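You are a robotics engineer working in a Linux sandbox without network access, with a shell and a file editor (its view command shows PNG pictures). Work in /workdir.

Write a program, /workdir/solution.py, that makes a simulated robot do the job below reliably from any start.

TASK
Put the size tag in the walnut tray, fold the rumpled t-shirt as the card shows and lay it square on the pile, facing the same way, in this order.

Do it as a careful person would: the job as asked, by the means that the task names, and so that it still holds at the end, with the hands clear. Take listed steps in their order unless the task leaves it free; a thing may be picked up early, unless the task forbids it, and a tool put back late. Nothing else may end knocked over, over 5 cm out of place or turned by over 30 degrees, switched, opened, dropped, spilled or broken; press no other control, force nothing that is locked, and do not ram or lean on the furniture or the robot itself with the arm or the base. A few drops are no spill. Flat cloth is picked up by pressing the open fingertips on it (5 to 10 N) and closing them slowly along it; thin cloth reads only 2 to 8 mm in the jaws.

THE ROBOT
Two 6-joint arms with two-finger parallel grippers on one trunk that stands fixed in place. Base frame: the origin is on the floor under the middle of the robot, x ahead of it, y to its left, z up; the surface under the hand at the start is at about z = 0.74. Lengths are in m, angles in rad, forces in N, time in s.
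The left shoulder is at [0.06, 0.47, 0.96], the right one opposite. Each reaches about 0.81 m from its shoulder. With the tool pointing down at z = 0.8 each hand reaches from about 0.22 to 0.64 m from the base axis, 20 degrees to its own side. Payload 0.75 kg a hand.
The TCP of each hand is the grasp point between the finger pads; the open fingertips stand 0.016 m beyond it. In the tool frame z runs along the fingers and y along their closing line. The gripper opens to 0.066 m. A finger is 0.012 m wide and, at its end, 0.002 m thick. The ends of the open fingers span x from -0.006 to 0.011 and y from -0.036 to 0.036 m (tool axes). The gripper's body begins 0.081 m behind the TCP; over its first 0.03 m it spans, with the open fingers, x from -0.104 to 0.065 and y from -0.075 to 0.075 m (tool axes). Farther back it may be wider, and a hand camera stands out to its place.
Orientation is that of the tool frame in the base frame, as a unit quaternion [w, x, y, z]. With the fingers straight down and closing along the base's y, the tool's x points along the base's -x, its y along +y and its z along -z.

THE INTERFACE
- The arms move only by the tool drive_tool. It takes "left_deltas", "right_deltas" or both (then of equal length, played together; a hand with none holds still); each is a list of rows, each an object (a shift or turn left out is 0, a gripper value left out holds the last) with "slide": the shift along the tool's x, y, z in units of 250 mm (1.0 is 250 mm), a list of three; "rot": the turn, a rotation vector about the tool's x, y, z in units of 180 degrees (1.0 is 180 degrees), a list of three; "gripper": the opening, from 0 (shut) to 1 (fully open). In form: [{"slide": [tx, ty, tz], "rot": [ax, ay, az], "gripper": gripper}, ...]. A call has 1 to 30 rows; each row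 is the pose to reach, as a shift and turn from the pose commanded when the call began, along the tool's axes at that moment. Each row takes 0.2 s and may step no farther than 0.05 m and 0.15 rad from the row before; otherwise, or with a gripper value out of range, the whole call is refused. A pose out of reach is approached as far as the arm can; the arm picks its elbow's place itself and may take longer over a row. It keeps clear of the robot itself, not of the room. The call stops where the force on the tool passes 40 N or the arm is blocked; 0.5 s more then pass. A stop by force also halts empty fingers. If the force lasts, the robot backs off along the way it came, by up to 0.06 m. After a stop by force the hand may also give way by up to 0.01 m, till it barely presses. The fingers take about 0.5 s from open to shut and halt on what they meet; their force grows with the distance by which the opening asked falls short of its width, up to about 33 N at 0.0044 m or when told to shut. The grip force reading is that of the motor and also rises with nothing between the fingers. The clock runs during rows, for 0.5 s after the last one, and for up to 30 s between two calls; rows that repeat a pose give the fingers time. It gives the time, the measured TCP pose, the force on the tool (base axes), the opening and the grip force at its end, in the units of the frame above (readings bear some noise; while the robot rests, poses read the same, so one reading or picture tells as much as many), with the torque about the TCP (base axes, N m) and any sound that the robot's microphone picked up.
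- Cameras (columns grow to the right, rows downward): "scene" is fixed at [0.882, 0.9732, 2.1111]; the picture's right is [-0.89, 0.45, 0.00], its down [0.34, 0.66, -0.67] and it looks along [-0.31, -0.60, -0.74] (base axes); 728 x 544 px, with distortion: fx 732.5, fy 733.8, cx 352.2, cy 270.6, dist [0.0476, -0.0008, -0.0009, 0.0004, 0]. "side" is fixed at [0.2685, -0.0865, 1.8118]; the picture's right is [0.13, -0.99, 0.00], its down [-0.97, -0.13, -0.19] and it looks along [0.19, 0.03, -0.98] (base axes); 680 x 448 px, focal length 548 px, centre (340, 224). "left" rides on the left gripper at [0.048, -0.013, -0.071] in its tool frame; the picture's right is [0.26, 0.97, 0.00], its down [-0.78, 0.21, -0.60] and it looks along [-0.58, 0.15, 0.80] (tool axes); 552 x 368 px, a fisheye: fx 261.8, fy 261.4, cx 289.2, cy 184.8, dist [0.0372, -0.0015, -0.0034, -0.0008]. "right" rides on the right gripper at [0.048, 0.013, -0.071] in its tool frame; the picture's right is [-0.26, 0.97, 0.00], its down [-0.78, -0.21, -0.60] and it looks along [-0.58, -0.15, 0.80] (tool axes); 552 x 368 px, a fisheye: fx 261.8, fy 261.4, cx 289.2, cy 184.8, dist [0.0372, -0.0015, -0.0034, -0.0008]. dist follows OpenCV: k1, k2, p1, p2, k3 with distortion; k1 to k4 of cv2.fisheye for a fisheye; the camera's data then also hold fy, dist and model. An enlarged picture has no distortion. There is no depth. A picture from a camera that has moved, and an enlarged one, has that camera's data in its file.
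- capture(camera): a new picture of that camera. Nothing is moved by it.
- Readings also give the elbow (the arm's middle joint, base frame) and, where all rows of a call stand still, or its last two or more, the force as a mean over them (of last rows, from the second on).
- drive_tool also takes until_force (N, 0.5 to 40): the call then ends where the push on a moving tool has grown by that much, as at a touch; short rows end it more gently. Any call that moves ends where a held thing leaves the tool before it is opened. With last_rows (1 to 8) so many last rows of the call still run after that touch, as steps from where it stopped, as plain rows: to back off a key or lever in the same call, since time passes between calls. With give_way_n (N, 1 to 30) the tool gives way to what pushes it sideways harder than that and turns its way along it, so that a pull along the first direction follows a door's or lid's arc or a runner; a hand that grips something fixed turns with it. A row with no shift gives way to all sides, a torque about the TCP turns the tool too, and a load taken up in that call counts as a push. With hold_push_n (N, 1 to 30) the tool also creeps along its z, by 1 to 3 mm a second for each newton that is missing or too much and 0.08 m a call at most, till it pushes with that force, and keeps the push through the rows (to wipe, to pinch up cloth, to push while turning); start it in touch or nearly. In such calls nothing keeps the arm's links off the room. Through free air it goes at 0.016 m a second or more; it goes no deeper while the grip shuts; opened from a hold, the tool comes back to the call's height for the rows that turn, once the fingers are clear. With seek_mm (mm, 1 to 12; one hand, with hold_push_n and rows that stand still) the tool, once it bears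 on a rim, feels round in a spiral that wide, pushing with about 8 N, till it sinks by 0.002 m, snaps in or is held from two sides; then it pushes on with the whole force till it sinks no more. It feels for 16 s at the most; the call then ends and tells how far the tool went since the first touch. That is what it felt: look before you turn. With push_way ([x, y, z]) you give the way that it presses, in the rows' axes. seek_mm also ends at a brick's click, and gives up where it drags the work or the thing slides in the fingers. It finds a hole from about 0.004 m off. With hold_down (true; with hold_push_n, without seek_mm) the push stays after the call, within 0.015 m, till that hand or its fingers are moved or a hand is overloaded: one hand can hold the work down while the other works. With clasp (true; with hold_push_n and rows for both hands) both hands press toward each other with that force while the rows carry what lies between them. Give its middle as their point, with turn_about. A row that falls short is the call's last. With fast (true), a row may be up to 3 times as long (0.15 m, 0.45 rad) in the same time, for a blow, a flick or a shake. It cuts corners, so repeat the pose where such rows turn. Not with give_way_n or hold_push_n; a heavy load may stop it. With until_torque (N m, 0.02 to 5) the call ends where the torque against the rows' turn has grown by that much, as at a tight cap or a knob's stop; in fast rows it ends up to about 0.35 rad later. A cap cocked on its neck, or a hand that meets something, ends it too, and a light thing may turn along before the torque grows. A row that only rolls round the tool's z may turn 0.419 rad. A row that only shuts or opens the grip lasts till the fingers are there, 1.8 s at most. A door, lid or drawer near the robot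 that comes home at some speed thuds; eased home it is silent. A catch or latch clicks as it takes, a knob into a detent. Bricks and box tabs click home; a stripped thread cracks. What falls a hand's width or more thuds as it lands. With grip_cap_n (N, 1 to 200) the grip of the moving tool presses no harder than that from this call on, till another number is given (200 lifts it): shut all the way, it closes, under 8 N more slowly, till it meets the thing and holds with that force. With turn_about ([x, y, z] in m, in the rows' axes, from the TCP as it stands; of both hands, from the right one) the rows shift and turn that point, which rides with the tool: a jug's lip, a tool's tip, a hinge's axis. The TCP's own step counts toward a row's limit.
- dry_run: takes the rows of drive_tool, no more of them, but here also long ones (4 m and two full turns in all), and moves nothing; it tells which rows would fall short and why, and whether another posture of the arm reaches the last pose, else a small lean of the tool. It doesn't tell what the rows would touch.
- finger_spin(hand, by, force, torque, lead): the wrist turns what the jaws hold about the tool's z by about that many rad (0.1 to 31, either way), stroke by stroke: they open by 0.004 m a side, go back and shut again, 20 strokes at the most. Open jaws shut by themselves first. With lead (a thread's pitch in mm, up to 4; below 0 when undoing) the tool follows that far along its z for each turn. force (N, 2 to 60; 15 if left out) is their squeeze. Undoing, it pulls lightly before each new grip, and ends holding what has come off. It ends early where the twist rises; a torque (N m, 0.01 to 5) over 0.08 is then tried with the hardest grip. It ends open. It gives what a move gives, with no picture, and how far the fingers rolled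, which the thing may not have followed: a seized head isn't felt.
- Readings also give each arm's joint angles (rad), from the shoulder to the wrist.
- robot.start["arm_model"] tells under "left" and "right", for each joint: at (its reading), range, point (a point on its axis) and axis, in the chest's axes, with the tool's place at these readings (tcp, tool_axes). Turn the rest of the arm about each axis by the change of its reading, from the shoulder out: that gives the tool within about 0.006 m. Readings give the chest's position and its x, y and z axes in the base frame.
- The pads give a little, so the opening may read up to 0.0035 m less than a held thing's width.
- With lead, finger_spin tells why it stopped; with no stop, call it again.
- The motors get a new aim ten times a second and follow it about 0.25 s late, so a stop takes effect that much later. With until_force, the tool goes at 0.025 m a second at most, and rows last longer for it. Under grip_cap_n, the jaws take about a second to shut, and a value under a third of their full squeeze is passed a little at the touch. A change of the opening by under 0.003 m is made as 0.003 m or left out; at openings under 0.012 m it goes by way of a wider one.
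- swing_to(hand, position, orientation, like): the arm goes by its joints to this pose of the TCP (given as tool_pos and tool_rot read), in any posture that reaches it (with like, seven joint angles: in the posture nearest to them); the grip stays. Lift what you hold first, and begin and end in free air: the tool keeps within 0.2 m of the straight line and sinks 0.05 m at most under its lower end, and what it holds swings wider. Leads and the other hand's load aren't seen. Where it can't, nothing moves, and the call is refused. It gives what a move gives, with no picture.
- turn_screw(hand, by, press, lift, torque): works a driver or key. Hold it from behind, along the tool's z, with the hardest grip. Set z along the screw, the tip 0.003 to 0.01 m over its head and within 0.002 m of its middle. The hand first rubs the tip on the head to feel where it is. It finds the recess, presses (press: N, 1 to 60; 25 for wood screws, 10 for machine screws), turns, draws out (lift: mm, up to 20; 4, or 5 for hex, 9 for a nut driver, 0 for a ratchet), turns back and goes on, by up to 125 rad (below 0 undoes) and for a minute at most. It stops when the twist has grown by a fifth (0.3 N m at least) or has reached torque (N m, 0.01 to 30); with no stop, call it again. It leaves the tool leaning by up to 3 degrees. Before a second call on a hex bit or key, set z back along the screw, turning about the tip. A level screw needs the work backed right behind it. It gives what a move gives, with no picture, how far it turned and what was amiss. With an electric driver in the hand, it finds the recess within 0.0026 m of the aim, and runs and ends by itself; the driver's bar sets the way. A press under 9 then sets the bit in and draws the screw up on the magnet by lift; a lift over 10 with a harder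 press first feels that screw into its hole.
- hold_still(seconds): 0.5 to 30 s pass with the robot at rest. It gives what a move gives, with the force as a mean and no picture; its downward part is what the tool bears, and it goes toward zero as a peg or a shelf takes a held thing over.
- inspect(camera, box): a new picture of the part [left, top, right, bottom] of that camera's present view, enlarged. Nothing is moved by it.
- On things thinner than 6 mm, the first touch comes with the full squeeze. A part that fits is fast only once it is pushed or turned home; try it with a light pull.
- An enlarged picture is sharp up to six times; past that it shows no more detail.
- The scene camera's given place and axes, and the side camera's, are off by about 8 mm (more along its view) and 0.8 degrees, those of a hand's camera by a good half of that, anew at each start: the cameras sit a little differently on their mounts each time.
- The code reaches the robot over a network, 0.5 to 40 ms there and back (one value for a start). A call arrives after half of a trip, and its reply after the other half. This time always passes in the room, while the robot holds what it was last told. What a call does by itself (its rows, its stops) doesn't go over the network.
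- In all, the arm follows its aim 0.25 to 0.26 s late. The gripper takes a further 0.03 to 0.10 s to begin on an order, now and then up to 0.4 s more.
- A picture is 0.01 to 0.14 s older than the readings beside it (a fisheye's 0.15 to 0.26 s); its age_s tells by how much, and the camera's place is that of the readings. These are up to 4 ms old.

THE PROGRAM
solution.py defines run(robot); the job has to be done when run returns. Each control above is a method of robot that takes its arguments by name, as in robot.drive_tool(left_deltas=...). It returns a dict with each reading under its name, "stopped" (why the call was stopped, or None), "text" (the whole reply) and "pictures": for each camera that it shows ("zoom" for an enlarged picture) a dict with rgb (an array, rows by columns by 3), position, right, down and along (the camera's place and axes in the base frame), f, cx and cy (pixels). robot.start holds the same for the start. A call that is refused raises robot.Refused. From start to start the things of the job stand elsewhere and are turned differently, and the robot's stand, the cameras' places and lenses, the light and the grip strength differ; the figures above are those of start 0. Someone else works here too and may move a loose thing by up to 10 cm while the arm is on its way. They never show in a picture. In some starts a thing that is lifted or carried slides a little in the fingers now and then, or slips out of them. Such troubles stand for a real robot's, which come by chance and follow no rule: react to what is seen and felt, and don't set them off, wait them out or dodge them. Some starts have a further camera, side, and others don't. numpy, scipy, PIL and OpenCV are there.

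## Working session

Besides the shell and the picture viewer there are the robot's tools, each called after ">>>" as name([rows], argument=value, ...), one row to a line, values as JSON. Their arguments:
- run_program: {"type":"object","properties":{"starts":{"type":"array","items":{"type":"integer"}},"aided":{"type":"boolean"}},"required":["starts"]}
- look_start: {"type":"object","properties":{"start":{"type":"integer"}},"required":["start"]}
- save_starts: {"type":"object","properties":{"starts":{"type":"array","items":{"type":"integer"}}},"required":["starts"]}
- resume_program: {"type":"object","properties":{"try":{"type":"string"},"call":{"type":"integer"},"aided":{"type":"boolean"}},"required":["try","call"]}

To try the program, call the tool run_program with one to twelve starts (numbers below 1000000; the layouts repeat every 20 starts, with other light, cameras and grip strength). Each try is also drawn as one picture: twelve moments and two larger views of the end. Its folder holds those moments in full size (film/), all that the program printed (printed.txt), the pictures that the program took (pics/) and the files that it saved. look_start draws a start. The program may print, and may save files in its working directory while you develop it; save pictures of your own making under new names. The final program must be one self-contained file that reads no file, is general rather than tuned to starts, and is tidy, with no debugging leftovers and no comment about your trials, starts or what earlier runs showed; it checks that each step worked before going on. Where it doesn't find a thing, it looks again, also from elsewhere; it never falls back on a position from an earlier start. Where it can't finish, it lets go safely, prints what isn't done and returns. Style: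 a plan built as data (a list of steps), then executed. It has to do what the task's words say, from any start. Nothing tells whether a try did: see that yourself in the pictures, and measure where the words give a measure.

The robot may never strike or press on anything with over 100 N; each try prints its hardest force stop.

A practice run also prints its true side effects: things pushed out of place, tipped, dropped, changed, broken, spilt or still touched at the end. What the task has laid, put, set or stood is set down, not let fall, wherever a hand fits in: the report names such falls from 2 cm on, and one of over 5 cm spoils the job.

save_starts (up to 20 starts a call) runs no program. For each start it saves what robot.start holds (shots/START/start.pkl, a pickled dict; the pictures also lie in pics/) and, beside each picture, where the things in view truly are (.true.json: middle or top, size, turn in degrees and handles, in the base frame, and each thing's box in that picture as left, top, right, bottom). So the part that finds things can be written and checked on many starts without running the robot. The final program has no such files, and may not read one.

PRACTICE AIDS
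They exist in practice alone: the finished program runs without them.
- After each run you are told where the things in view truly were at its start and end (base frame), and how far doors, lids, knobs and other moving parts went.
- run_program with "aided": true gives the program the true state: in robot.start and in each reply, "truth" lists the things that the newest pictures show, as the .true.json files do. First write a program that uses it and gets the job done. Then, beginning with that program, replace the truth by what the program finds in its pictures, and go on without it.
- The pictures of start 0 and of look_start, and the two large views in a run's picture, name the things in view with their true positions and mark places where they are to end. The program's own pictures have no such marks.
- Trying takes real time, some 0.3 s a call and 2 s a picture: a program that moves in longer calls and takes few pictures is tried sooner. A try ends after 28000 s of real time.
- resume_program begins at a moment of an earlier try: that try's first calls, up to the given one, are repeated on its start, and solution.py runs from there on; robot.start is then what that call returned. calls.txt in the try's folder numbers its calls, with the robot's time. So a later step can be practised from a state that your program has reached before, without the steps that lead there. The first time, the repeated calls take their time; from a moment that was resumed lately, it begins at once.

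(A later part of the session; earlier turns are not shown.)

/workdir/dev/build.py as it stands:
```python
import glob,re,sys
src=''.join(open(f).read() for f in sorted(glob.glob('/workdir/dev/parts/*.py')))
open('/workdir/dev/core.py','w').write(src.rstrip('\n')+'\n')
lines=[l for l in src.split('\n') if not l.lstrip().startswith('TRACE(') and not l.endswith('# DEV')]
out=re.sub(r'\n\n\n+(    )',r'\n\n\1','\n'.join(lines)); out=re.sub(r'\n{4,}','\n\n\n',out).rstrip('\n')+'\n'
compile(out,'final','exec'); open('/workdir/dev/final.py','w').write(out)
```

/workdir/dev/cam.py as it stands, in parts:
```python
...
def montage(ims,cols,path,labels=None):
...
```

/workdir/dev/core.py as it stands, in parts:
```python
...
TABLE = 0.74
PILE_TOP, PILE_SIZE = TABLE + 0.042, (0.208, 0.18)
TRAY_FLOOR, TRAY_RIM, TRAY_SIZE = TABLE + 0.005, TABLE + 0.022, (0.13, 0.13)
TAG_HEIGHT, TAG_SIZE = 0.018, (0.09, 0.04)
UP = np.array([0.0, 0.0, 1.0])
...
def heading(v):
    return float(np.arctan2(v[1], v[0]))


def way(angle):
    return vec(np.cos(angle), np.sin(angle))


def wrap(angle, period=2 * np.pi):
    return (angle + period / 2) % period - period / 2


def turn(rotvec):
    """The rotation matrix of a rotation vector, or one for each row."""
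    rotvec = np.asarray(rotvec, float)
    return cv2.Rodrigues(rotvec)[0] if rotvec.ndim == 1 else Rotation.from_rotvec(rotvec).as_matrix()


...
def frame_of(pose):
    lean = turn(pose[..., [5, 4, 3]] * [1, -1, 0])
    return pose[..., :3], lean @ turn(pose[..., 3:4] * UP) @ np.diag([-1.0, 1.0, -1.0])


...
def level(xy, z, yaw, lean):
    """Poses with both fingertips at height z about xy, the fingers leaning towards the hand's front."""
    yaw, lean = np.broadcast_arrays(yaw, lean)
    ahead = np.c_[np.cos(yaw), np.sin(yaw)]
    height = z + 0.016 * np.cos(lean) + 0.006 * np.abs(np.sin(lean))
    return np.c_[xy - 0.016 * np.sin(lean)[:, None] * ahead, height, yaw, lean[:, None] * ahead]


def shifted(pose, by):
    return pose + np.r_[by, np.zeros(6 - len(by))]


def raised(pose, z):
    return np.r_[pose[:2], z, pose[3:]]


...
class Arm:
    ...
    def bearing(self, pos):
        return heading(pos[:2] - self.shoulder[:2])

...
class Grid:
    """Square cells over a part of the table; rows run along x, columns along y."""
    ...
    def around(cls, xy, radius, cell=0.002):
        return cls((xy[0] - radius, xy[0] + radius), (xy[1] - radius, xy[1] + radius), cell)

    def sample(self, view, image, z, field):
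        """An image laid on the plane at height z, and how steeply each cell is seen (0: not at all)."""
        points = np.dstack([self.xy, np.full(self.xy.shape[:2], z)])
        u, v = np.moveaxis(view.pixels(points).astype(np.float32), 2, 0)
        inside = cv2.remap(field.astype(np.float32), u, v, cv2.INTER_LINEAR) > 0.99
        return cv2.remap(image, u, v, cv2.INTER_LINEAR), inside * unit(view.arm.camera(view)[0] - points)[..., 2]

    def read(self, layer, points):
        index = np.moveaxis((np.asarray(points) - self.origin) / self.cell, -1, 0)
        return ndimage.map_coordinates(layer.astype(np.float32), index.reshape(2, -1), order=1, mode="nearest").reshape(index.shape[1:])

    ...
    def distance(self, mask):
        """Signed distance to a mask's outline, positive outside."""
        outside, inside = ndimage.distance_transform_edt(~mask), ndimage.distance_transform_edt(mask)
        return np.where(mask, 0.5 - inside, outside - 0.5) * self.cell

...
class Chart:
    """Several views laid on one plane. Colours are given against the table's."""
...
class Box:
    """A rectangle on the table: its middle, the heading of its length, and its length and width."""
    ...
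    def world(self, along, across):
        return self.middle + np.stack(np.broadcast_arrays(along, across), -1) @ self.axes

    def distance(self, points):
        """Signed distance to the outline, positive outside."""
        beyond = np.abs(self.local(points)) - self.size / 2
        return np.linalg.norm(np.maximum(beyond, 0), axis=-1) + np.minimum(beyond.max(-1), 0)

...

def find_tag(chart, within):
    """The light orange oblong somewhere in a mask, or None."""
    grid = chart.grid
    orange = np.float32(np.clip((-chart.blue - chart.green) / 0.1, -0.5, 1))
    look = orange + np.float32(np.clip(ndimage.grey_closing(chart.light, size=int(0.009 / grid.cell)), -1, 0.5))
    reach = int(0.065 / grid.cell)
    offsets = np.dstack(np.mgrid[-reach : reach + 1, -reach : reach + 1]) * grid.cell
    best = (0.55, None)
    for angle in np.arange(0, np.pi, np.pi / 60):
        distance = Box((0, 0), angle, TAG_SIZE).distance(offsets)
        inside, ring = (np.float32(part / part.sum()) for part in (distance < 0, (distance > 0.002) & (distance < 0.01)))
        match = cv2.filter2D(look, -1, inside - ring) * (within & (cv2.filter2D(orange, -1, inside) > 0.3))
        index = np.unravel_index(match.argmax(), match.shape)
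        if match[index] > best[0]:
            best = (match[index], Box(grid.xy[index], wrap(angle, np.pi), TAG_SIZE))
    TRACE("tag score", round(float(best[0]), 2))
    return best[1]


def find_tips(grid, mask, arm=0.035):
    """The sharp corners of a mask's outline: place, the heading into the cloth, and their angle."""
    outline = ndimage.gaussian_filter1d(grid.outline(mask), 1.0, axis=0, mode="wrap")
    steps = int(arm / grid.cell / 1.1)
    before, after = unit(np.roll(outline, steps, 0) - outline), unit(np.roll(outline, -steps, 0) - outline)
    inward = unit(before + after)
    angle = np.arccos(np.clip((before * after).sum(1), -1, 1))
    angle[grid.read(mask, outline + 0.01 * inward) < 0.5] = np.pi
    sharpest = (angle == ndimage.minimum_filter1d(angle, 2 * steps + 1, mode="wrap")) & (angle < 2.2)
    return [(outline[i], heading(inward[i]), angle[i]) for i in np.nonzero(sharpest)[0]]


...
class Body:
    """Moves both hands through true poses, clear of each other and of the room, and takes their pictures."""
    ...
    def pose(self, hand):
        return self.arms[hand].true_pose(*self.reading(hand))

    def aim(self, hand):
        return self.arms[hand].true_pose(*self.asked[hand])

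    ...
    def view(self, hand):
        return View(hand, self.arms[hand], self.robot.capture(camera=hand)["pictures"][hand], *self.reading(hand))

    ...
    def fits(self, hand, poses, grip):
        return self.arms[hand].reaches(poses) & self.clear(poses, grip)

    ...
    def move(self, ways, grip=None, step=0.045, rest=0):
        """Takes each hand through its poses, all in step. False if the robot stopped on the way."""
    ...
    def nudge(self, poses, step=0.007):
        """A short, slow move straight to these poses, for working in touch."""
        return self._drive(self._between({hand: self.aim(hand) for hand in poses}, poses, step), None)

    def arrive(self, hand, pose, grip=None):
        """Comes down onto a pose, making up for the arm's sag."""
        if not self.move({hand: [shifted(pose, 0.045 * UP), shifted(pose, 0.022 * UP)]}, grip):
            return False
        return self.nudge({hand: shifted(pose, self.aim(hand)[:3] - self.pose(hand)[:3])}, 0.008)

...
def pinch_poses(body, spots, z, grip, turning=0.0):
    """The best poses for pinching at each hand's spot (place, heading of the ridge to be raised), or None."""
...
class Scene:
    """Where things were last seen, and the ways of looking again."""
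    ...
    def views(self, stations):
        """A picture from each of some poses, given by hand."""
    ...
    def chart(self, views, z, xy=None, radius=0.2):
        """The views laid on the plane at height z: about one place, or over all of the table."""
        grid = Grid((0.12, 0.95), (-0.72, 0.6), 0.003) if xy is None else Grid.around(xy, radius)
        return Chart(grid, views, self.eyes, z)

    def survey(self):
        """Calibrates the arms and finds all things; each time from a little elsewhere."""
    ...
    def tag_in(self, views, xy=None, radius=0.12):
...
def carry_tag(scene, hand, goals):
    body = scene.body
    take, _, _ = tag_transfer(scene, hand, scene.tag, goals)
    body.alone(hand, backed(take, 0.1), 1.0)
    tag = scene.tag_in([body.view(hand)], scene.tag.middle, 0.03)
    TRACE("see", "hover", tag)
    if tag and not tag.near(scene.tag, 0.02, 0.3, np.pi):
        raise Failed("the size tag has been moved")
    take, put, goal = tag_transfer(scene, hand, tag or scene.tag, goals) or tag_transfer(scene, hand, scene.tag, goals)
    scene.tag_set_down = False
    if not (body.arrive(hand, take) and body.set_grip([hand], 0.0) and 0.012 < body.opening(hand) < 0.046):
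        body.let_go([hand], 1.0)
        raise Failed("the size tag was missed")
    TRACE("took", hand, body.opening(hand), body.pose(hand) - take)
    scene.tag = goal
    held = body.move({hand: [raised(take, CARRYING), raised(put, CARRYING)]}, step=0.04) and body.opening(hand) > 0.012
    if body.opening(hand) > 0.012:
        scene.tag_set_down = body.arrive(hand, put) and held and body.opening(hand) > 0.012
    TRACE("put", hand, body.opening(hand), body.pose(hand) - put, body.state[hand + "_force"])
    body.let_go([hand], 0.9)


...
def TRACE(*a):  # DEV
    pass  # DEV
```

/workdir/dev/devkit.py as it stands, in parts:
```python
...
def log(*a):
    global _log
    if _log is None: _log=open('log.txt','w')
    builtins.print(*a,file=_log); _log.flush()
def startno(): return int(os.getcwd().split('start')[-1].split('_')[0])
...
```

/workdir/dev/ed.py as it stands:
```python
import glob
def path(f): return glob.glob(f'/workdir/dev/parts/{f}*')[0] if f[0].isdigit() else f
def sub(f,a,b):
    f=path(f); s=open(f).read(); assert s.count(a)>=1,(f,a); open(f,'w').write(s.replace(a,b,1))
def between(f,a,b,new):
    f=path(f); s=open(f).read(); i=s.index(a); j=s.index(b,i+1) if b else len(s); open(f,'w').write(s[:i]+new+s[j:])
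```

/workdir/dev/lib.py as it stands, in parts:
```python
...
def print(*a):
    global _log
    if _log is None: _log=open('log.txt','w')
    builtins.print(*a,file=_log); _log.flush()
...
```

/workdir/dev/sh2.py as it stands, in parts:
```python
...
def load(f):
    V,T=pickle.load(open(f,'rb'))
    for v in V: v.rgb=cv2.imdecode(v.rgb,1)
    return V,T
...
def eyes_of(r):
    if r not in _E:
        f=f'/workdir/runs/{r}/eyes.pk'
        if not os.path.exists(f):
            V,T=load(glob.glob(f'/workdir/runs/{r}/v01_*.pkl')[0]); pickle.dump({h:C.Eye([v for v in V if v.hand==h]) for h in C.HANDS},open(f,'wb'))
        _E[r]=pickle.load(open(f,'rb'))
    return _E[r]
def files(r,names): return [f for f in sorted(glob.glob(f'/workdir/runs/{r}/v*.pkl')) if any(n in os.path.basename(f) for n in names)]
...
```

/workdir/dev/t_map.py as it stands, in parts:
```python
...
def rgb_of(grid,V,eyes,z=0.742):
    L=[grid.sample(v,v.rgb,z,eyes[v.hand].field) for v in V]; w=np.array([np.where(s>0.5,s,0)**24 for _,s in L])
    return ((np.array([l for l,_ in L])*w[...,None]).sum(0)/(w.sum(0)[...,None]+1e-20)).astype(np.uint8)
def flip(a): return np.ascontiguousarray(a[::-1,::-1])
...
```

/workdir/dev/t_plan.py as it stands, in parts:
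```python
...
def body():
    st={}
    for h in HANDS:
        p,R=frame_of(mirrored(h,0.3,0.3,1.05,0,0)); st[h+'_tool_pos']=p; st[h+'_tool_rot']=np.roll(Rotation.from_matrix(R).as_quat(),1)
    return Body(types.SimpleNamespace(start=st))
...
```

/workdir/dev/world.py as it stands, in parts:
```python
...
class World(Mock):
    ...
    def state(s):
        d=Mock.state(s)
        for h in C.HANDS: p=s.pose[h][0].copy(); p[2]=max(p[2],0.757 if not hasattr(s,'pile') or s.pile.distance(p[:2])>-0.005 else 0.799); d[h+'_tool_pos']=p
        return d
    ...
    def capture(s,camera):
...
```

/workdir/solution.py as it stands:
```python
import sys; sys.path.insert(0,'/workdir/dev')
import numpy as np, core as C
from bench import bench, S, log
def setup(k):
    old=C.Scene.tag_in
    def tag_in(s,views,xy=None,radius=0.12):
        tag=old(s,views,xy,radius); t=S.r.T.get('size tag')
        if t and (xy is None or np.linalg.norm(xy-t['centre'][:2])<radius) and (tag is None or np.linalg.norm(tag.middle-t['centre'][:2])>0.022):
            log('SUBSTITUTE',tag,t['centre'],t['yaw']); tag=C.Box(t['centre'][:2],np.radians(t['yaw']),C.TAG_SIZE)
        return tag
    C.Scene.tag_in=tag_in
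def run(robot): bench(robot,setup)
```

View /workdir/v/a.png

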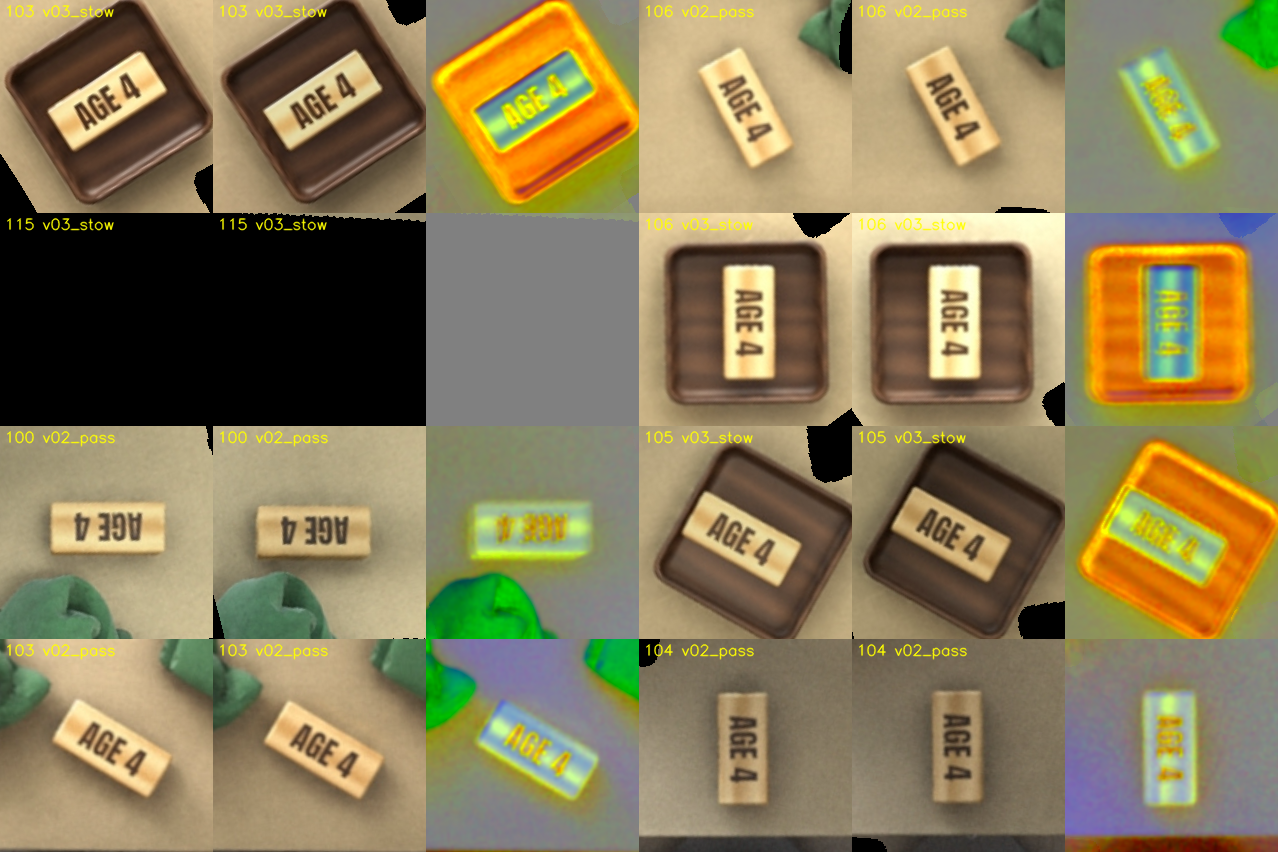

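```bash
cd /workdir/dev; python3 - <<'E'
from ed import *
between('35','def find_tag','def find_tips','''def find_tag(chart, within):
    """The light wooden oblong with dark lettering somewhere in a mask, or None."""
    grid = chart.grid
    ground = ndimage.grey_closing(chart.light, size=int(0.011 / grid.cell))
    wood = chart.seen & (chart.green < 0.12) & (chart.blue < 0.05) & (ground > -0.45)
    ink = np.float32(np.clip((ground - chart.light) / 0.4, 0, 1) * wood)
    reach = int(0.055 / grid.cell)
    offsets = np.dstack(np.mgrid[-reach : reach + 1, -reach : reach + 1]) * grid.cell
    best = (0.2, None)
    for angle in np.arange(0, np.pi, np.pi / 60):
        lettering, face = (np.clip(0.5 - Box((0, 0), angle, size).distance(offsets) / 0.004, 0, 1) for size in (TAG_LETTERING, TAG_SIZE))
        lettering, margin, face = (np.float32(part / part.sum()) for part in (lettering, face - lettering, face))
        match = cv2.filter2D(ink, -1, lettering - margin) * (within & (cv2.filter2D(np.float32(wood), -1, face) > 0.7))
        index = np.unravel_index(match.argmax(), match.shape)
        if match[index] > best[0]:
            best = (match[index], Box(grid.xy[index], wrap(angle, np.pi), TAG_SIZE))
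    TRACE("tag score", round(float(best[0]), 2))
    return best[1]


''')
sub('10','TAG_HEIGHT, TAG_SIZE = 0.018, (0.09, 0.04)','TAG_HEIGHT, TAG_SIZE, TAG_LETTERING = 0.018, (0.09, 0.04), (0.058, 0.022)')
E
python3 build.py; cat > t_tag3.py <<'E'
from sh2 import *
sc=[]
C.TRACE=lambda *a: sc.append(a[1]) if a[0]=='tag score' else None
for r in sorted(glob.glob('/workdir/runs/023_start*')):
    r=os.path.basename(r); out=r[9:]
    for f in files(r,['survey','pass','stow','tray']):
        V,T=load(f); t=T['size tag']; c=np.array(t['centre'])
        g=C.Grid((0.12,0.95),(-0.72,0.6),0.003) if 'survey' in f else C.Grid.around(c[:2],0.19)
        ch=C.Chart(g,V,eyes_of(r),c[2]+0.009); far=np.linalg.norm(g.xy-c[:2],axis=2)>0.06
        tag=C.find_tag(ch,g.xy[...,0]>0.17); C.find_tag(ch,far&(g.xy[...,0]>0.17))
        out+=f' |{os.path.basename(f)[4:6]} {sc[-2]}/{sc[-1]}'+(f' {(1000*(tag.middle-c[:2])).round().astype(int)} {np.degrees(C.wrap(tag.angle-np.radians(t["yaw"]),np.pi)):.0f}' if tag else ' NONE')
    print(out)
E
python3 t_tag3.py
```

```text
100 |su 0.32/0.2 [ 1 -4] 1 |pa 0.35/0.2 [2 0] 3 |st 0.35/0.2 [-2  0] 1 |tr 0.26/0.2 [-2  0] 3 |tr 0.3/0.2 [-2  2] 3
102 |su 0.34/0.2 [4 7] 0 |pa 0.41/0.2 [4 4] 1 |st 0.5/0.2 [-4  6] 1 |tr 0.5/0.2 [-4  6] 1
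103 |su 0.28/0.2 [-5 -9] -3 |pa 0.45/0.2 [-2 -4] 0 |st 0.47/0.2 [4 0] -1 |tr 0.38/0.2 [ 4 -2] 1 |tr 0.45/0.2 [ 4 -2] 1
104 |su 0.2/0.2 NONE |pa 0.36/0.2 [-2  0] -1 |st 0.52/0.2 [-4  4] 1 |tr 0.52/0.2 [-4  4] -0 |tr 0.52/0.2 [-4  4] -0
105 |su 0.22/0.2 [0 0] 0 |pa 0.32/0.2 [2 4] 0 |st 0.25/0.2 [-4  4] -1 |tr 0.34/0.2 [-8  2] 0 |tr 0.25/0.2 [-4  2] -1
106 |su 0.31/0.2 [-3  1] -1 |pa 0.27/0.2 [0 2] 1 |st 0.32/0.2 [-2 -2] 0 |tr 0.26/0.2 [-4  0] -6 |tr 0.37/0.2 [-4  0] -4
109 |su 0.35/0.2 [-2  0] 0 |pa 0.31/0.2 [0 0] 0 |st 0.43/0.2 [-2 -2] 0 |tr 0.44/0.2 [-2 -2] 0
114 |su 0.27/0.2 [-1 -1] -2 |pa 0.39/0.2 [-2 -2] -2 |st 0.52/0.2 [0 0] -0 |tr 0.51/0.2 [0 0] -0 |tr 0.51/0.2 [-2  0] -1
115 |su 0.25/0.2 [0 2] -1 |pa 0.28/0.2 [2 0] 0 |st 0.2/0.2 NONE |pa 0.36/0.2 [0 2] -1 |st 0.44/0.2 [2 2] -0 |tr 0.43/0.2 [2 2] -2 |tr 0.43/0.2 [2 2] 1
116 |su 0.2/0.2 NONE |pa 0.32/0.2 [8 0] -2 |st 0.29/0.2 [6 4] 3 |tr 0.3/0.2 [6 2] -0 |tr 0.35/0.2 [8 0] -0
117 |su 0.34/0.2 [-5 -8] 0 |pa 0.37/0.2 [-2 -4] 0 |st 0.38/0.2 [0 0] 0 |tr 0.41/0.2 [ 2 -2] 0 |tr 0.42/0.2 [0 0] 0
118 |su 0.34/0.2 [ 0 -1] -2 |pa 0.41/0.2 [4 4] 1 |st 0.43/0.2 [0 4] -2 |tr 0.46/0.2 [-2  2] -2 |tr 0.43/0.2 [0 4] -3
```

```bash
cd /workdir/dev; python3 - <<'E'
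from ed import *
between('35','def find_tag','def find_tips','''def find_tag(chart, within):
    """The light wooden oblong with dark lettering somewhere in a mask, or None."""
    grid = chart.grid
    ground = ndimage.grey_closing(chart.light, size=int(0.011 / grid.cell))
    wood = np.float32(chart.seen & (chart.green < 0.12) & (chart.blue < 0.06) & (ground > -0.5))
    ink = np.float32(np.clip((ground - chart.light - 0.04) / 0.22, 0, 1) * wood)
    reach = int(0.06 / grid.cell)
    offsets = np.dstack(np.mgrid[-reach : reach + 1, -reach : reach + 1]) * grid.cell
    best = (0.0, None)
    for angle in np.arange(0, np.pi, np.pi / 60):
        shapes = [np.clip(0.5 - Box((0, 0), angle, size).distance(offsets) / 0.004, 0, 1) for size in TAG_ZONES]
        lettering, margin, around = (np.float32(zone / zone.sum()) for zone in np.diff(shapes, axis=0, prepend=0))
        match = cv2.filter2D(ink, -1, lettering - margin) + 0.3 * cv2.filter2D(wood, -1, margin - around)
        match *= within & (cv2.filter2D(wood, -1, margin) > 0.6) & (cv2.filter2D(ink, -1, lettering) > 0.15)
        index = np.unravel_index(match.argmax(), match.shape)
        if match[index] > best[0]:
            best = (match[index], Box(grid.xy[index], wrap(angle, np.pi), TAG_SIZE))
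    TRACE("tag score", round(float(best[0]), 2))
    return best[1]


''')
sub('10','TAG_HEIGHT, TAG_SIZE, TAG_LETTERING = 0.018, (0.09, 0.04), (0.058, 0.022)','TAG_HEIGHT, TAG_SIZE = 0.018, (0.09, 0.04)\nTAG_ZONES = (0.058, 0.022), TAG_SIZE, (0.106, 0.056)  # its lettering, its face and what lies around it')
E
python3 build.py; python3 t_tag3.py
```

```text
Still running in the background as job /tmp/bash_jobs.1000/5169dda55237 (pid 9854).
```

```bash
cat /tmp/bash_jobs.1000/5169dda55237/stdout /tmp/bash_jobs.1000/5169dda55237/stderr; top -bn1 | head -12
```

```text
top - 19:00:46 up  9:37,  0 users,  load average: 1.00, 0.97, 0.67
Tasks: 83 total, 2 running, 81 sleep, 0 d-sleep, 0 stopped, 0 zombie
%Cpu(s): 50.0 us,  0.0 sy,  0.0 ni, 50.0 id,  0.0 wa,  0.0 hi,  0.0 si,  0.0 st 
MiB Mem :   3984.7 total,   3499.2 free,    429.7 used,    285.2 buff/cache     
MiB Swap:      0.0 total,      0.0 free,      0.0 used.   3555.1 avail Mem 

  PID USER      PR  NI    VIRT    RES    SHR S  %CPU  %MEM     TIME+ COMMAND
 9858 agent     20   0  622052 148324  57136 R  98.0   3.6   9:47.27 python3.13
    1 root      10 -10   63556  12356   9144 S   0.0   0.3   1:42.33 process_a+
    2 root      20   0       0      0      0 S   0.0   0.0   0:00.02 kthreadd
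    3 root      20   0       0      0      0 S   0.0   0.0   0:00.00 pool_work+
    4 root       0 -20       0      0      0 I   0.0   0.0   0:00.00 kworker/R+
```

```bash
kill -- -$(cat /tmp/bash_jobs.1000/5169dda55237/pid); cd /workdir/dev; cat > /tmp/p.py <<'E'
from sh2 import *
import cProfile,pstats
r='023_start100'; f=files(r,['pass'])[0]; V,T=load(f); c=np.array(T['size tag']['centre']); g=C.Grid.around(c[:2],0.19)
ch=C.Chart(g,V,eyes_of(r),c[2]+0.009)
cProfile.run("C.find_tag(ch,g.xy[...,0]>0.17)",'/tmp/prof'); pstats.Stats('/tmp/prof').sort_stats('tottime').print_stats(5)
E
PYTHONPATH=. timeout 100 python3 /tmp/p.py | tail -15
```

```text
Traceback (most recent call last):
  File "/tmp/p.py", line 1, in <module>
    from sh2 import *
  File "/workdir/dev/sh2.py", line 2, in <module>
    import pickle,glob,sys,os,numpy as np,cv2,core as C
ModuleNotFoundError: No module named 'cv2'
```

```bash
cd /workdir/dev; cp /tmp/p.py t_prof.py; timeout 100 python3 t_prof.py | tail -15
```

```text
Fri Dec 25 19:01:02 2026    /tmp/prof

         8337 function calls (8329 primitive calls) in 2.779 seconds

   Ordered by: internal time
   List reduced from 93 to 5 due to restriction <5>

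   ncalls  tottime  percall  cumtime  percall filename:lineno(function)
      240    2.647    0.011    2.647    0.011 {filter2D}
      540    0.051    0.000    0.051    0.000 {method 'reduce' of 'numpy.ufunc' objects}
        1    0.026    0.026    2.779    2.779 /workdir/dev/core.py:442(find_tag)
      180    0.014    0.000    0.018    0.000 /workdir/dev/core.py:377(local)
      180    0.013    0.000    0.086    0.000 /workdir/dev/core.py:383(distance)
```

```bash
cd /workdir/dev; python3 - <<'E'
from ed import *
between('35','def find_tag','def find_tips','''def find_tag(chart, within):
    """The light wooden oblong with dark lettering somewhere in a mask, or None."""
    grid = chart.grid
    ground = ndimage.grey_closing(chart.light, size=int(0.011 / grid.cell))
    wood = np.float32(chart.seen & (chart.green < 0.12) & (chart.blue < 0.06) & (ground > -0.5))
    ink = np.float32(np.clip((ground - chart.light - 0.04) / 0.22, 0, 1) * wood)
    points = Grid.around((0, 0), 0.056, 0.0025).xy.reshape(-1, 2)
    shapes = [np.clip(0.5 - Box((0, 0), 0, size).distance(points) / 0.004, 0, 1) for size in TAG_ZONES]
    lettering, margin, around = (zone / zone.sum() for zone in np.diff(shapes, axis=0, prepend=0))

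    def match(x):
        places = Box(x[:2], x[2]).world(*points.T)
        return grid.read(ink, places) @ (lettering - margin) + grid.read(wood, places) @ (0.5 * margin - 0.3 * around) - 0.2

    inky = ndimage.gaussian_filter(ink, 0.012 / grid.cell) * within
    peaks = (inky == ndimage.maximum_filter(inky, int(0.05 / grid.cell))) & (inky > 0.06)
    best = (0.0, None)
    for xy in grid.xy[peaks][np.argsort(-inky[peaks])[:6]]:
        start = max((np.r_[xy, angle] for angle in np.arange(0, np.pi, 0.26)), key=match)
        simplex = np.vstack([start, start + np.diag([0.006, 0.006, 0.15])])
        fit = minimize(lambda x: -match(x), start, method="Nelder-Mead", options={"initial_simplex": simplex, "xatol": 0.001, "fatol": 0.001})
        if -fit.fun > best[0]:
            best = (-fit.fun, Box(fit.x[:2], wrap(fit.x[2], np.pi), TAG_SIZE))
    TRACE("tag score", round(float(best[0]), 2))
    return best[1]


''')
E
python3 build.py; time timeout 500 python3 -u t_tag3.py
```

```text
100 |su 0.59/0.17 [-1 -2] -1 |pa 0.52/0.52 [-59 216] -0 |st 0.65/0.0 [-2  0] 1 |tr 0.57/0.0 [-2  0] 1 |tr 0.61/0.0 [-2  2] 1
102 |su 0.6/0.08 [5 5] -1 |pa 0.48/0.08 [5 3] 0 |st 0.79/0.05 [-5  7] 1 |tr 0.79/0.06 [-5  7] 1
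103 |su 0.53/0.06 [-4 -6] -1 |pa 0.49/0.09 [-3 -4] -0 |st 0.75/0.0 [ 5 -1] -1 |tr 0.72/0.0 [ 5 -3] 0 |tr 0.75/0.0 [ 5 -3] -1
104 |su 0.44/0.14 [0 0] 0 |pa 0.45/0.0 [-3  1] -1 |st 0.78/0.11 [-3  4] -0 |tr 0.79/0.34 [-3  3] 2 |tr 0.78/0.13 [-2  3] -1
105 |su 0.26/0.07 [-7  4] 21 |pa 0.59/0.47 [1 3] -0 |st 0.61/0.14 [-4  3] -1 |tr 0.62/0.28 [-7  3] 1 |tr 0.57/0.23 [-4  3] -1
106 |su 0.59/0.59 [-155  962] -88 |pa 0.34/0.03 [0 1] 1 |st 0.61/0.07 [-3  0] -0 |tr 0.61/0.0 [-2  0] -1 |tr 0.67/0.01 [-1  0] -0
109 |su 0.62/0.02 [-3 -1] -1 |pa 0.39/0.0 [-1 -1] -0 |st 0.74/0.0 [ 0 -1] -0 |tr 0.74/0.0 [-1 -2] -1
114 |su 0.53/0.0 [-1 -3] -1 |pa 0.53/0.03 [-1 -2] -0 |st 0.8/0.0 [1 0] 0 |tr 0.79/0.0 [1 0] 0 |tr 0.78/0.0 [ 0 -1] -0
115 |su 0.49/0.21 [-1 -1] -2 |pa 0.37/0.19 [1 0] -0 |st 0.0/0.0 NONE |pa 0.48/0.08 [4 1] -1 |st 0.74/0.05 [1 2] -1 |tr 0.72/0.21 [0 2] -0 |tr 0.72/0.05 [0 2] 0
116 |su 0.39/0.1 [8 1] -1 |pa 0.42/0.0 [7 1] 1 |st 0.6/0.0 [5 3] 0 |tr 0.62/0.0 [6 3] -0 |tr 0.67/0.0 [7 1] -0
117 |su 0.6/0.1 [-4 -4] -0 |pa 0.65/0.56 [-2 -5] -1 |st 0.7/0.05 [ 0 -1] -1 |tr 0.72/0.0 [ 3 -1] -1 |tr 0.73/0.06 [ 0 -1] -2
118 |su 0.67/0.08 [0 0] -2 |pa 0.47/0.14 [4 5] 0 |st 0.72/0.0 [2 3] -1 |tr 0.75/0.0 [0 2] -0 |tr 0.75/0.0 [2 3] -1
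real	0m28.658s
user	0m25.078s
sys	0m4.385s
```

```bash
cd /workdir/dev; cat > t_tag2.py <<'E'
from sh2 import *
cases=[(105,'v01_survey'),(116,'v01_survey'),(104,'v01_survey'),(106,'v02_pass')]
ims=[];lab=[]
for k,n in cases:
    r=f'023_start{k}'; V,T=load(f'/workdir/runs/{r}/{n}.pkl'); c=np.array(T['size tag']['centre'])
    g=C.Grid.around(c[:2],0.085,0.0008)
    W=sorted(V,key=lambda v:-g.sample(v,v.rgb,0.795,eyes_of(r)[v.hand].field)[1][60:-60,60:-60].mean())[:3]
    for v in (W*2)[:3]: ims.append(flip(rgb_of(g,[v],eyes_of(r),c[2]+0.009))); lab.append(f'{k} {n}')
    g=C.Grid.around(c[:2],0.085,0.002); ch=C.Chart(g,V,eyes_of(r),c[2]+0.009)
    ground = C.ndimage.grey_closing(ch.light, size=5); wood=(ch.green < 0.12) & (ch.blue < 0.06) & (ground > -0.5)
    for im in (128+ch.light*200,wood*255,np.clip((ground-ch.light-0.04)/0.22,0,1)*wood*255): ims.append(cv2.resize(flip(np.uint8(np.clip(np.dstack([im]*3),0,255))),(213,213),interpolation=0)); lab.append('')
montage(ims,6,'/workdir/v/a.png',lab)
E
python3 t_tag2.py
```

```text
(no output)
```

View /workdir/v/a.png

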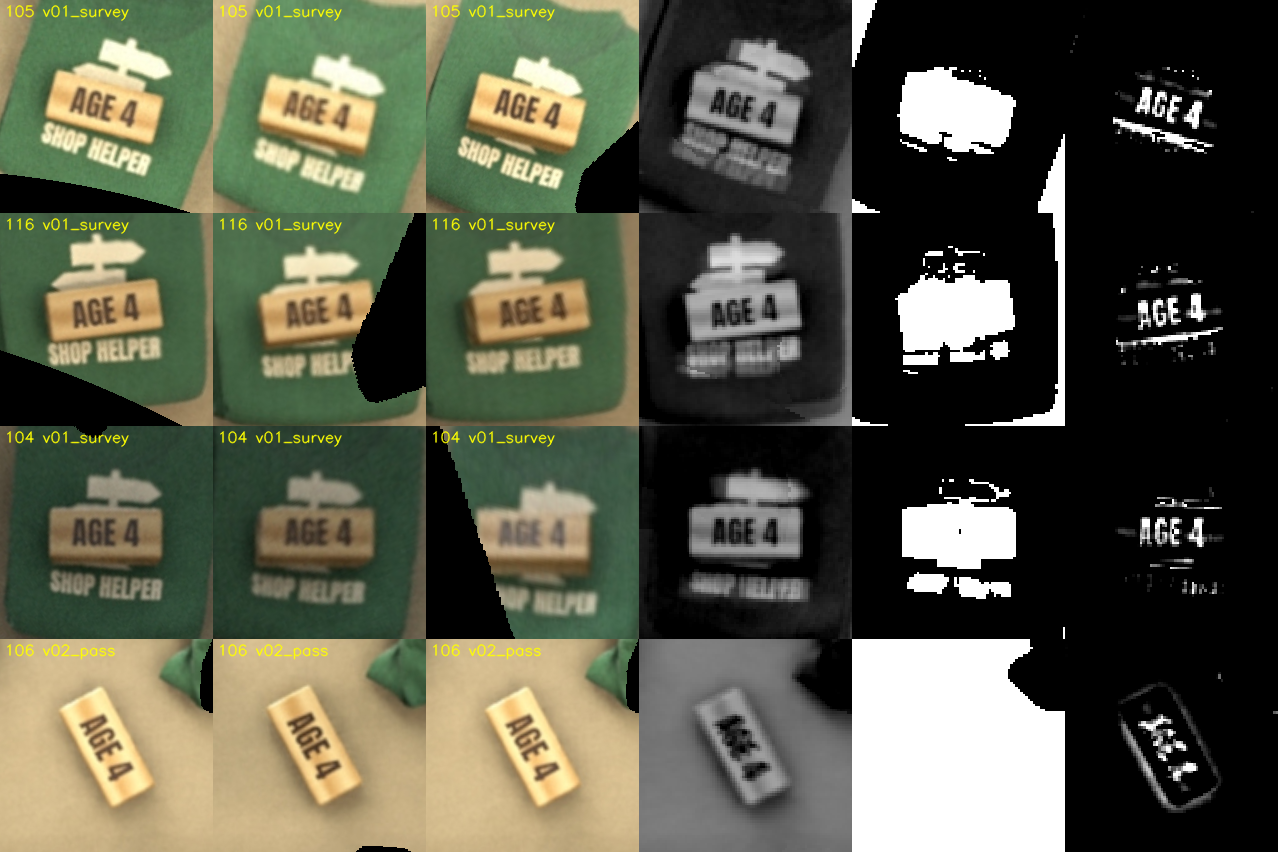

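```bash
cd /workdir/dev; python3 - <<'E'
from ed import *
between('35','def find_tag','def find_tips','''def find_tag(chart, within):
    """The light wooden oblong with dark lettering somewhere in a mask, or None."""
    grid = chart.grid
    ground = ndimage.grey_closing(chart.light, size=int(0.015 / grid.cell))
    light = ndimage.binary_erosion(chart.seen, iterations=3) & (chart.green < 0.12) & (chart.blue < 0.06) & (ground > -0.5)
    wood = np.float32(light * np.clip(0.5 - 5 * (chart.blue + chart.green), 0.3, 1))
    ink = np.float32(light * np.clip((ground - chart.light - 0.06) / 0.25, 0, 1))
    points = Grid.around((0, 0), 0.056, 0.0025).xy.reshape(-1, 2)
    shapes = [np.clip(0.5 - Box((0, 0), 0, size).distance(points) / 0.004, 0, 1) for size in TAG_ZONES]
    lettering, margin, brim, around = (zone / zone.sum() for zone in np.diff(shapes, axis=0, prepend=0))

    def match(x):
        places = Box(x[:2], x[2]).world(*points.T)
        return grid.read(ink, places) @ (lettering - margin) + 0.4 * grid.read(wood, places) @ (margin / 2 + brim / 2 - around)

    inky = ndimage.gaussian_filter(ink, 0.012 / grid.cell)
    peaks = (inky == ndimage.maximum_filter(inky, int(0.04 / grid.cell))) & (inky > 0.06) & within
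    best = (0.0, None)
    for xy in grid.xy[peaks][np.argsort(-inky[peaks])[:6]]:
        start = max((np.r_[xy, angle] for angle in np.arange(0, np.pi, 0.26)), key=match)
        simplex = np.vstack([start, start + np.diag([0.006, 0.006, 0.15])])
        fit = minimize(lambda x: -match(x), start, method="Nelder-Mead", options={"initial_simplex": simplex, "xatol": 0.001, "fatol": 0.001})
        if -fit.fun > best[0]:
            best = (-fit.fun, Box(fit.x[:2], wrap(fit.x[2], np.pi), TAG_SIZE))
    TRACE("tag score", round(float(best[0]), 2))
    return best[1]


''')
sub('10','TAG_ZONES = (0.058, 0.022), TAG_SIZE, (0.106, 0.056)  # its lettering, its face and what lies around it','TAG_ZONES = (0.058, 0.022), (0.082, 0.032), TAG_SIZE, (0.106, 0.056)  # its lettering, the bare margin, its brim and what lies around it')
E
python3 build.py; time timeout 500 python3 -u t_tag3.py
```

```text
100 |su 0.78/0.19 [-1 -3] 0 |pa 0.55/0.0 [3 1] 3 |st 0.72/0.0 [-2  0] 2 |tr 0.73/0.0 [-2  0] 1 |tr 0.81/0.0 [-2  1] 2
102 |su 0.38/0.26 [-7  2] -43 |pa 0.7/0.07 [4 3] 1 |st 0.87/0.13 [-6  7] 1 |tr 0.87/0.15 [-6  7] 1
103 |su 0.78/0.22 [-5 -7] -0 |pa 0.37/0.0 [-10   5] -52 |st 0.81/0.1 [ 5 -2] -0 |tr 0.77/0.15 [ 4 -3] 0 |tr 0.79/0.14 [ 4 -3] 0
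104 |su 0.68/0.22 [0 0] -1 |pa 0.67/0.0 [-4  1] 0 |st 0.86/0.1 [-3  5] 0 |tr 0.85/0.11 [-4  4] 0 |tr 0.86/0.0 [-3  4] -1
105 |su 0.4/0.15 [-11  10] -48 |pa 0.37/0.0 [-3 22] 47 |st 0.8/0.0 [-3  4] -0 |tr 0.79/0.0 [-6  4] 0 |tr 0.81/0.0 [-4  4] -0
106 |su 0.79/0.12 [-5 -1] -0 |pa 0.52/0.0 [-1  1] 1 |st 0.65/0.16 [-3  0] -0 |tr 0.8/0.0 [-2  0] -1 |tr 0.78/0.14 [-3  0] -1
109 |su 0.78/0.2 [-4 -2] -1 |pa 0.61/0.0 [-2  1] -1 |st 0.82/0.0 [-1 -2] -0 |tr 0.83/0.0 [-2 -2] -0
114 |su 0.79/0.27 [-2 -3] -1 |pa 0.69/0.0 [-1 -2] -0 |st 0.9/0.0 [1 0] 0 |tr 0.89/0.12 [1 0] 0 |tr 0.9/0.0 [ 0 -1] -0
115 |su 0.75/0.25 [-1  0] -2 |pa 0.64/0.08 [ 1 -1] -0 |st 0.0/0.0 NONE |pa 0.65/0.0 [3 2] -0 |st 0.81/0.1 [1 2] -1 |tr 0.78/0.09 [0 2] -0 |tr 0.78/0.0 [0 2] 0
116 |su 0.77/0.17 [7 1] 0 |pa 0.66/0.0 [7 1] 1 |st 0.8/0.0 [6 2] 0 |tr 0.84/0.0 [6 3] 0 |tr 0.88/0.0 [7 1] -0
117 |su 0.78/0.2 [-5 -4] -1 |pa 0.83/0.0 [-3 -5] 0 |st 0.85/0.0 [ 0 -1] -1 |tr 0.87/0.0 [ 3 -1] -1 |tr 0.88/0.14 [0 0] -1
118 |su 0.82/0.19 [-1 -1] -1 |pa 0.64/0.13 [1 4] -0 |st 0.85/0.08 [0 4] -0 |tr 0.88/0.11 [0 2] -0 |tr 0.88/0.11 [2 3] -1
real	0m28.250s
user	0m24.957s
sys	0m4.071s
```

```bash
cd /workdir/dev; python3 - <<'E'
from ed import *
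sub('35','''start = max((np.r_[xy, angle] for angle in np.arange(0, np.pi, 0.26)), key=match)''','''start = np.array(max(product(*(xy[:, None] + np.arange(-0.016, 0.02, 0.008)), np.arange(0, np.pi, 0.26)), key=match))''')
sub('35','[:6]]','[:5]]')
sub('35','best = (0.0, None)\n    for xy','best = (0.0, None)\n    for xy')
E
python3 build.py; time timeout 500 python3 -u t_tag3.py
```

```text
100 |su 0.78/0.18 [-1 -3] 0 |pa 0.55/0.0 [3 1] 3 |st 0.72/0.0 [-2  0] 2 |tr 0.73/0.0 [-2  0] 1 |tr 0.81/0.0 [-2  1] 2
102 |su 0.77/0.27 [4 5] 1 |pa 0.7/0.07 [4 3] 0 |st 0.87/0.13 [-6  7] 1 |tr 0.87/0.14 [-6  7] 1
103 |su 0.78/0.22 [-5 -7] -0 |pa 0.6/0.0 [-4 -6] 0 |st 0.81/0.1 [ 5 -2] -2 |tr 0.77/0.18 [ 4 -3] 0 |tr 0.79/0.14 [ 4 -3] 0
104 |su 0.68/0.23 [-1  0] 0 |pa 0.67/0.0 [-3  1] -1 |st 0.86/0.12 [-4  5] 1 |tr 0.85/0.1 [-4  4] -1 |tr 0.86/0.0 [-3  4] -1
105 |su 0.73/0.15 [-1  2] -0 |pa 0.74/0.0 [0 4] 0 |st 0.8/0.0 [-3  4] -0 |tr 0.79/0.0 [-6  4] 0 |tr 0.81/0.0 [-4  4] -0
106 |su 0.79/0.12 [-5 -1] -0 |pa 0.52/0.0 [-1  1] 1 |st 0.65/0.17 [-3  0] -0 |tr 0.8/0.0 [-2  0] -1 |tr 0.77/0.14 [-3  0] -1
109 |su 0.78/0.2 [-4 -2] -1 |pa 0.61/0.0 [-2  1] -1 |st 0.82/0.0 [-1 -2] -0 |tr 0.83/0.0 [-2 -2] -1
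114 |su 0.78/0.27 [-2 -2] -1 |pa 0.69/0.0 [ 0 -2] 0 |st 0.9/0.0 [1 0] 0 |tr 0.89/0.13 [1 0] 0 |tr 0.9/0.0 [ 0 -1] -0
115 |su 0.75/0.25 [-1  0] -2 |pa 0.64/0.08 [ 1 -1] -0 |st 0.0/0.0 NONE |pa 0.65/0.0 [3 2] -0 |st 0.81/0.1 [1 2] -1 |tr 0.78/0.09 [0 2] -0 |tr 0.78/0.0 [0 2] 0
116 |su 0.77/0.17 [7 1] 1 |pa 0.66/0.0 [7 1] 1 |st 0.8/0.0 [6 2] 0 |tr 0.84/0.0 [6 3] 0 |tr 0.88/0.0 [7 1] -0
117 |su 0.78/0.2 [-5 -4] -1 |pa 0.83/0.0 [-4 -5] 0 |st 0.85/0.0 [ 0 -1] -1 |tr 0.87/0.0 [ 3 -1] -0 |tr 0.88/0.14 [0 0] -1
118 |su 0.82/0.19 [-1 -1] -1 |pa 0.64/0.14 [1 4] -0 |st 0.85/0.08 [0 4] -1 |tr 0.88/0.11 [0 2] -0 |tr 0.88/0.11 [2 4] -1
real	1m12.259s
user	1m7.354s
sys	0m5.752s
```

```bash
cd /workdir/dev; python3 - <<'E'
from ed import *
sub('35','best = (0.0, None)\n    for xy','best = (0.38, None)\n    for xy')
sub('60','''tag = scene.tag_in([body.view(hand)], scene.tag.middle, 0.03)''','''tag = scene.tag_in([body.view(hand)], scene.tag.middle, 0.05)''')
E
python3 build.py; cat > exp024.py <<'E'
import sys; sys.path.insert(0,'/workdir/dev')
from devkit import *
import core as C
def truth(r):
    r.capture(camera='scene'); T=r.T
    return [Box(T[k]['centre'][:2],np.radians(T[k]['yaw']+90),(0.229,0.189)) for k in ('top','bottom')]
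def note(r,b,tag):
    t,m=truth(r); p=b.pose('right'); tip=p[:3]+0.016*frame_of(p)[1][:,2]
    log(' D',tag,*np.round(np.r_[tip,p[3],t.middle,t.angle,m.middle,m.angle],4),*b.state['right_force'])
def stroke(r,b,kind,k,slant,spin,length,beside,lean=0.3,z=0.015):
    """k: direction index in the pile's frame, in 45 degree steps"""
    t,m=truth(r); P=Box((t.middle+m.middle)/2,m.angle+wrap(t.angle-m.angle)/2,(0.215,0.183)); h='right'; facing=P.angle+k*np.pi/4
    if k%2: c=P.world(-np.sign(np.cos(k*np.pi/4))*0.1075,-np.sign(np.sin(k*np.pi/4))*0.0915)+0.033*way(facing)
    else: c=P.middle-P.size[(k//2)%2]/2*way(facing)+beside*way(facing+np.pi/2)
    travel=heading(P.middle-c)+slant if k%2 else facing+slant
    n=int(length/0.01); turns=spin*0.01*np.arange(n+1); mids=P.middle+np.cumsum([(0,0)]+[0.01*way(travel+a) for a in turns[1:]],axis=0)
    places=np.array([mid+turn(UP*a)[:2,:2]@(c-P.middle) for mid,a in zip(mids,turns)])
    be=b.arms[h].bearing(c); best=None
    for flip in (0,1):
        for ln in (lean,0.15,0.0,-0.12,0.55):
            poses=level(places,TABLE+z,turns+be+wrap(facing+flip*np.pi-be),ln*(1-2*flip)); start=shifted(poses[0],-0.035*way(facing)*(1.5 if k%2 else 1))
            ok=b.fits(h,np.vstack([start,poses]),1.0); cnt=np.argmin(np.r_[ok,False])
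            if best is None or cnt>best[0]+2: best=(cnt,poses,start,ln,flip)
    cnt,poses,start,ln,flip=best; log('S',kind,k,slant,spin,length,beside,'lean',ln,flip,'rows',cnt-1,'of',n+1,'pile',P,'travel',round(np.degrees(travel)))
    if cnt<5: return
    poses=poses[:cnt-1]; b.move({h:[raised(start,0.885)]},1.0); b.arrive(h,start); dz=b.aim(h)[2]-start[2]; note(r,b,0)
    for i in range(0,len(poses),3):
        ok=b.move({h:list(shifted(poses[max(i-2,0):i+1],dz*UP))},step=0.03); note(r,b,i+1)
        if not ok: break
    away=shifted(b.aim(h),-0.025*way(facing)); b.move({h:[away,raised(away,0.885)]})
def drag(r,b,along,across,depth,shift):
    t,m=truth(r); h='right'; xy=t.world(along,across); P=pinch_poses(b,{h:(xy,heading(shift))},PILE_TOP,1.0); log('S drag',along,across,depth,shift,'pile',t)
    b.move({h:[raised(P[h],0.9)]},1.0); b.arrive(h,shifted(P[h],0.004*UP)); note(r,b,0); a=shifted(b.aim(h),-(depth+0.004)*UP); b.nudge({h:a}); note(r,b,1)
    for f in (0.33,0.67,1): b.move({h:[shifted(a,f*np.array(shift))]},step=0.02); note(r,b,f)
    b.move({h:[raised(b.aim(h),0.9)]})
T={
 0:[('s',2,0.3,0,0.15,0),('s',6,0.3,0,0.15,0),('s',2,0.15,0,0.15,0),('s',6,-0.3,0,0.15,0),('d',-0.075,-0.03,0.008,(-0.06,0.0))],
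 5:[('c',3,0,0,0.15,0),('c',7,0,0,0.15,0),('c',3,-0.2,0,0.15,0),('c',7,-0.2,0,0.15,0),('d',0.07,-0.03,0.014,(0.0,0.08))],
 9:[('c',3,0,0,0.18,0),('c',7,0,0,0.15,0),('c',3,0.2,0,0.15,0),('c',7,0.2,0,0.15,0)],
 17:[('c',3,0,-2,0.18,0),('c',7,0,2,0.18,0),('c',3,0,2,0.15,0),('c',7,0,-2,0.15,0)],
 18:[('c',3,0,1,0.18,0),('c',7,-0.2,-1,0.15,0),('s',2,0.3,0,0.15,-0.028),('s',6,0.3,0,0.15,-0.028)],
 4:[('c',3,0,0,0.15,0),('c',7,-0.2,0,0.15,0),('s',4,0,0,0.09,0.04),('d',-0.075,-0.03,0.014,(-0.09,0.0))],
 8:[('d',-0.075,-0.03,0.005,(-0.06,0.03)),('d',0.07,-0.03,0.02,(0.0,0.08)),('s',6,0,4,0.12,-0.02),('s',2,0,-4,0.15,0.02)],
 19:[('s',2,0,6,0.12,-0.04),('s',6,0,-6,0.12,0.04),('s',2,0,4,0.12,0),('s',6,0,-4,0.12,0)],
 16:[('s',2,0.3,0,0.24,-0.028),('s',6,0.45,0,0.21,-0.044),('s',2,-0.3,0,0.21,0.028),('s',0,0,0,0.09,0)],
 13:[('s',2,0,0,0.15,0.03),('s',6,0,0,0.15,0.03),('c',1,0,0,0.12,0),('c',5,0,0,0.12,0)],
 7:[('s',2,0.15,-3,0.18,0),('s',6,0.15,3,0.18,0),('s',2,-0.15,-3,0.15,0),('s',6,-0.15,3,0.15,0)],
 6:[('c',1,0,0,0.12,0),('c',5,0,0,0.09,0),('s',0,0.2,0,0.09,0),('s',4,-0.2,0,0.09,0)],
}
@guarded
def run(r):
    C.TRACE=lambda *a:None
    b=Body(r); sc=Scene(b); sc.survey(); log('pile',sc.pile,truth(r)); b.room.pop('pile'); b.room.pop('heap',None); sc.views([{}])
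    for t in T[startno()%20]:
        try: drag(r,b,*t[1:]) if t[0]=='d' else stroke(r,b,*t)
        except Failed as e: log('FAILED',e)
E
cp ../solution.py wrapper.py; cp exp024.py ../solution.py
```

```text
(no output)
```

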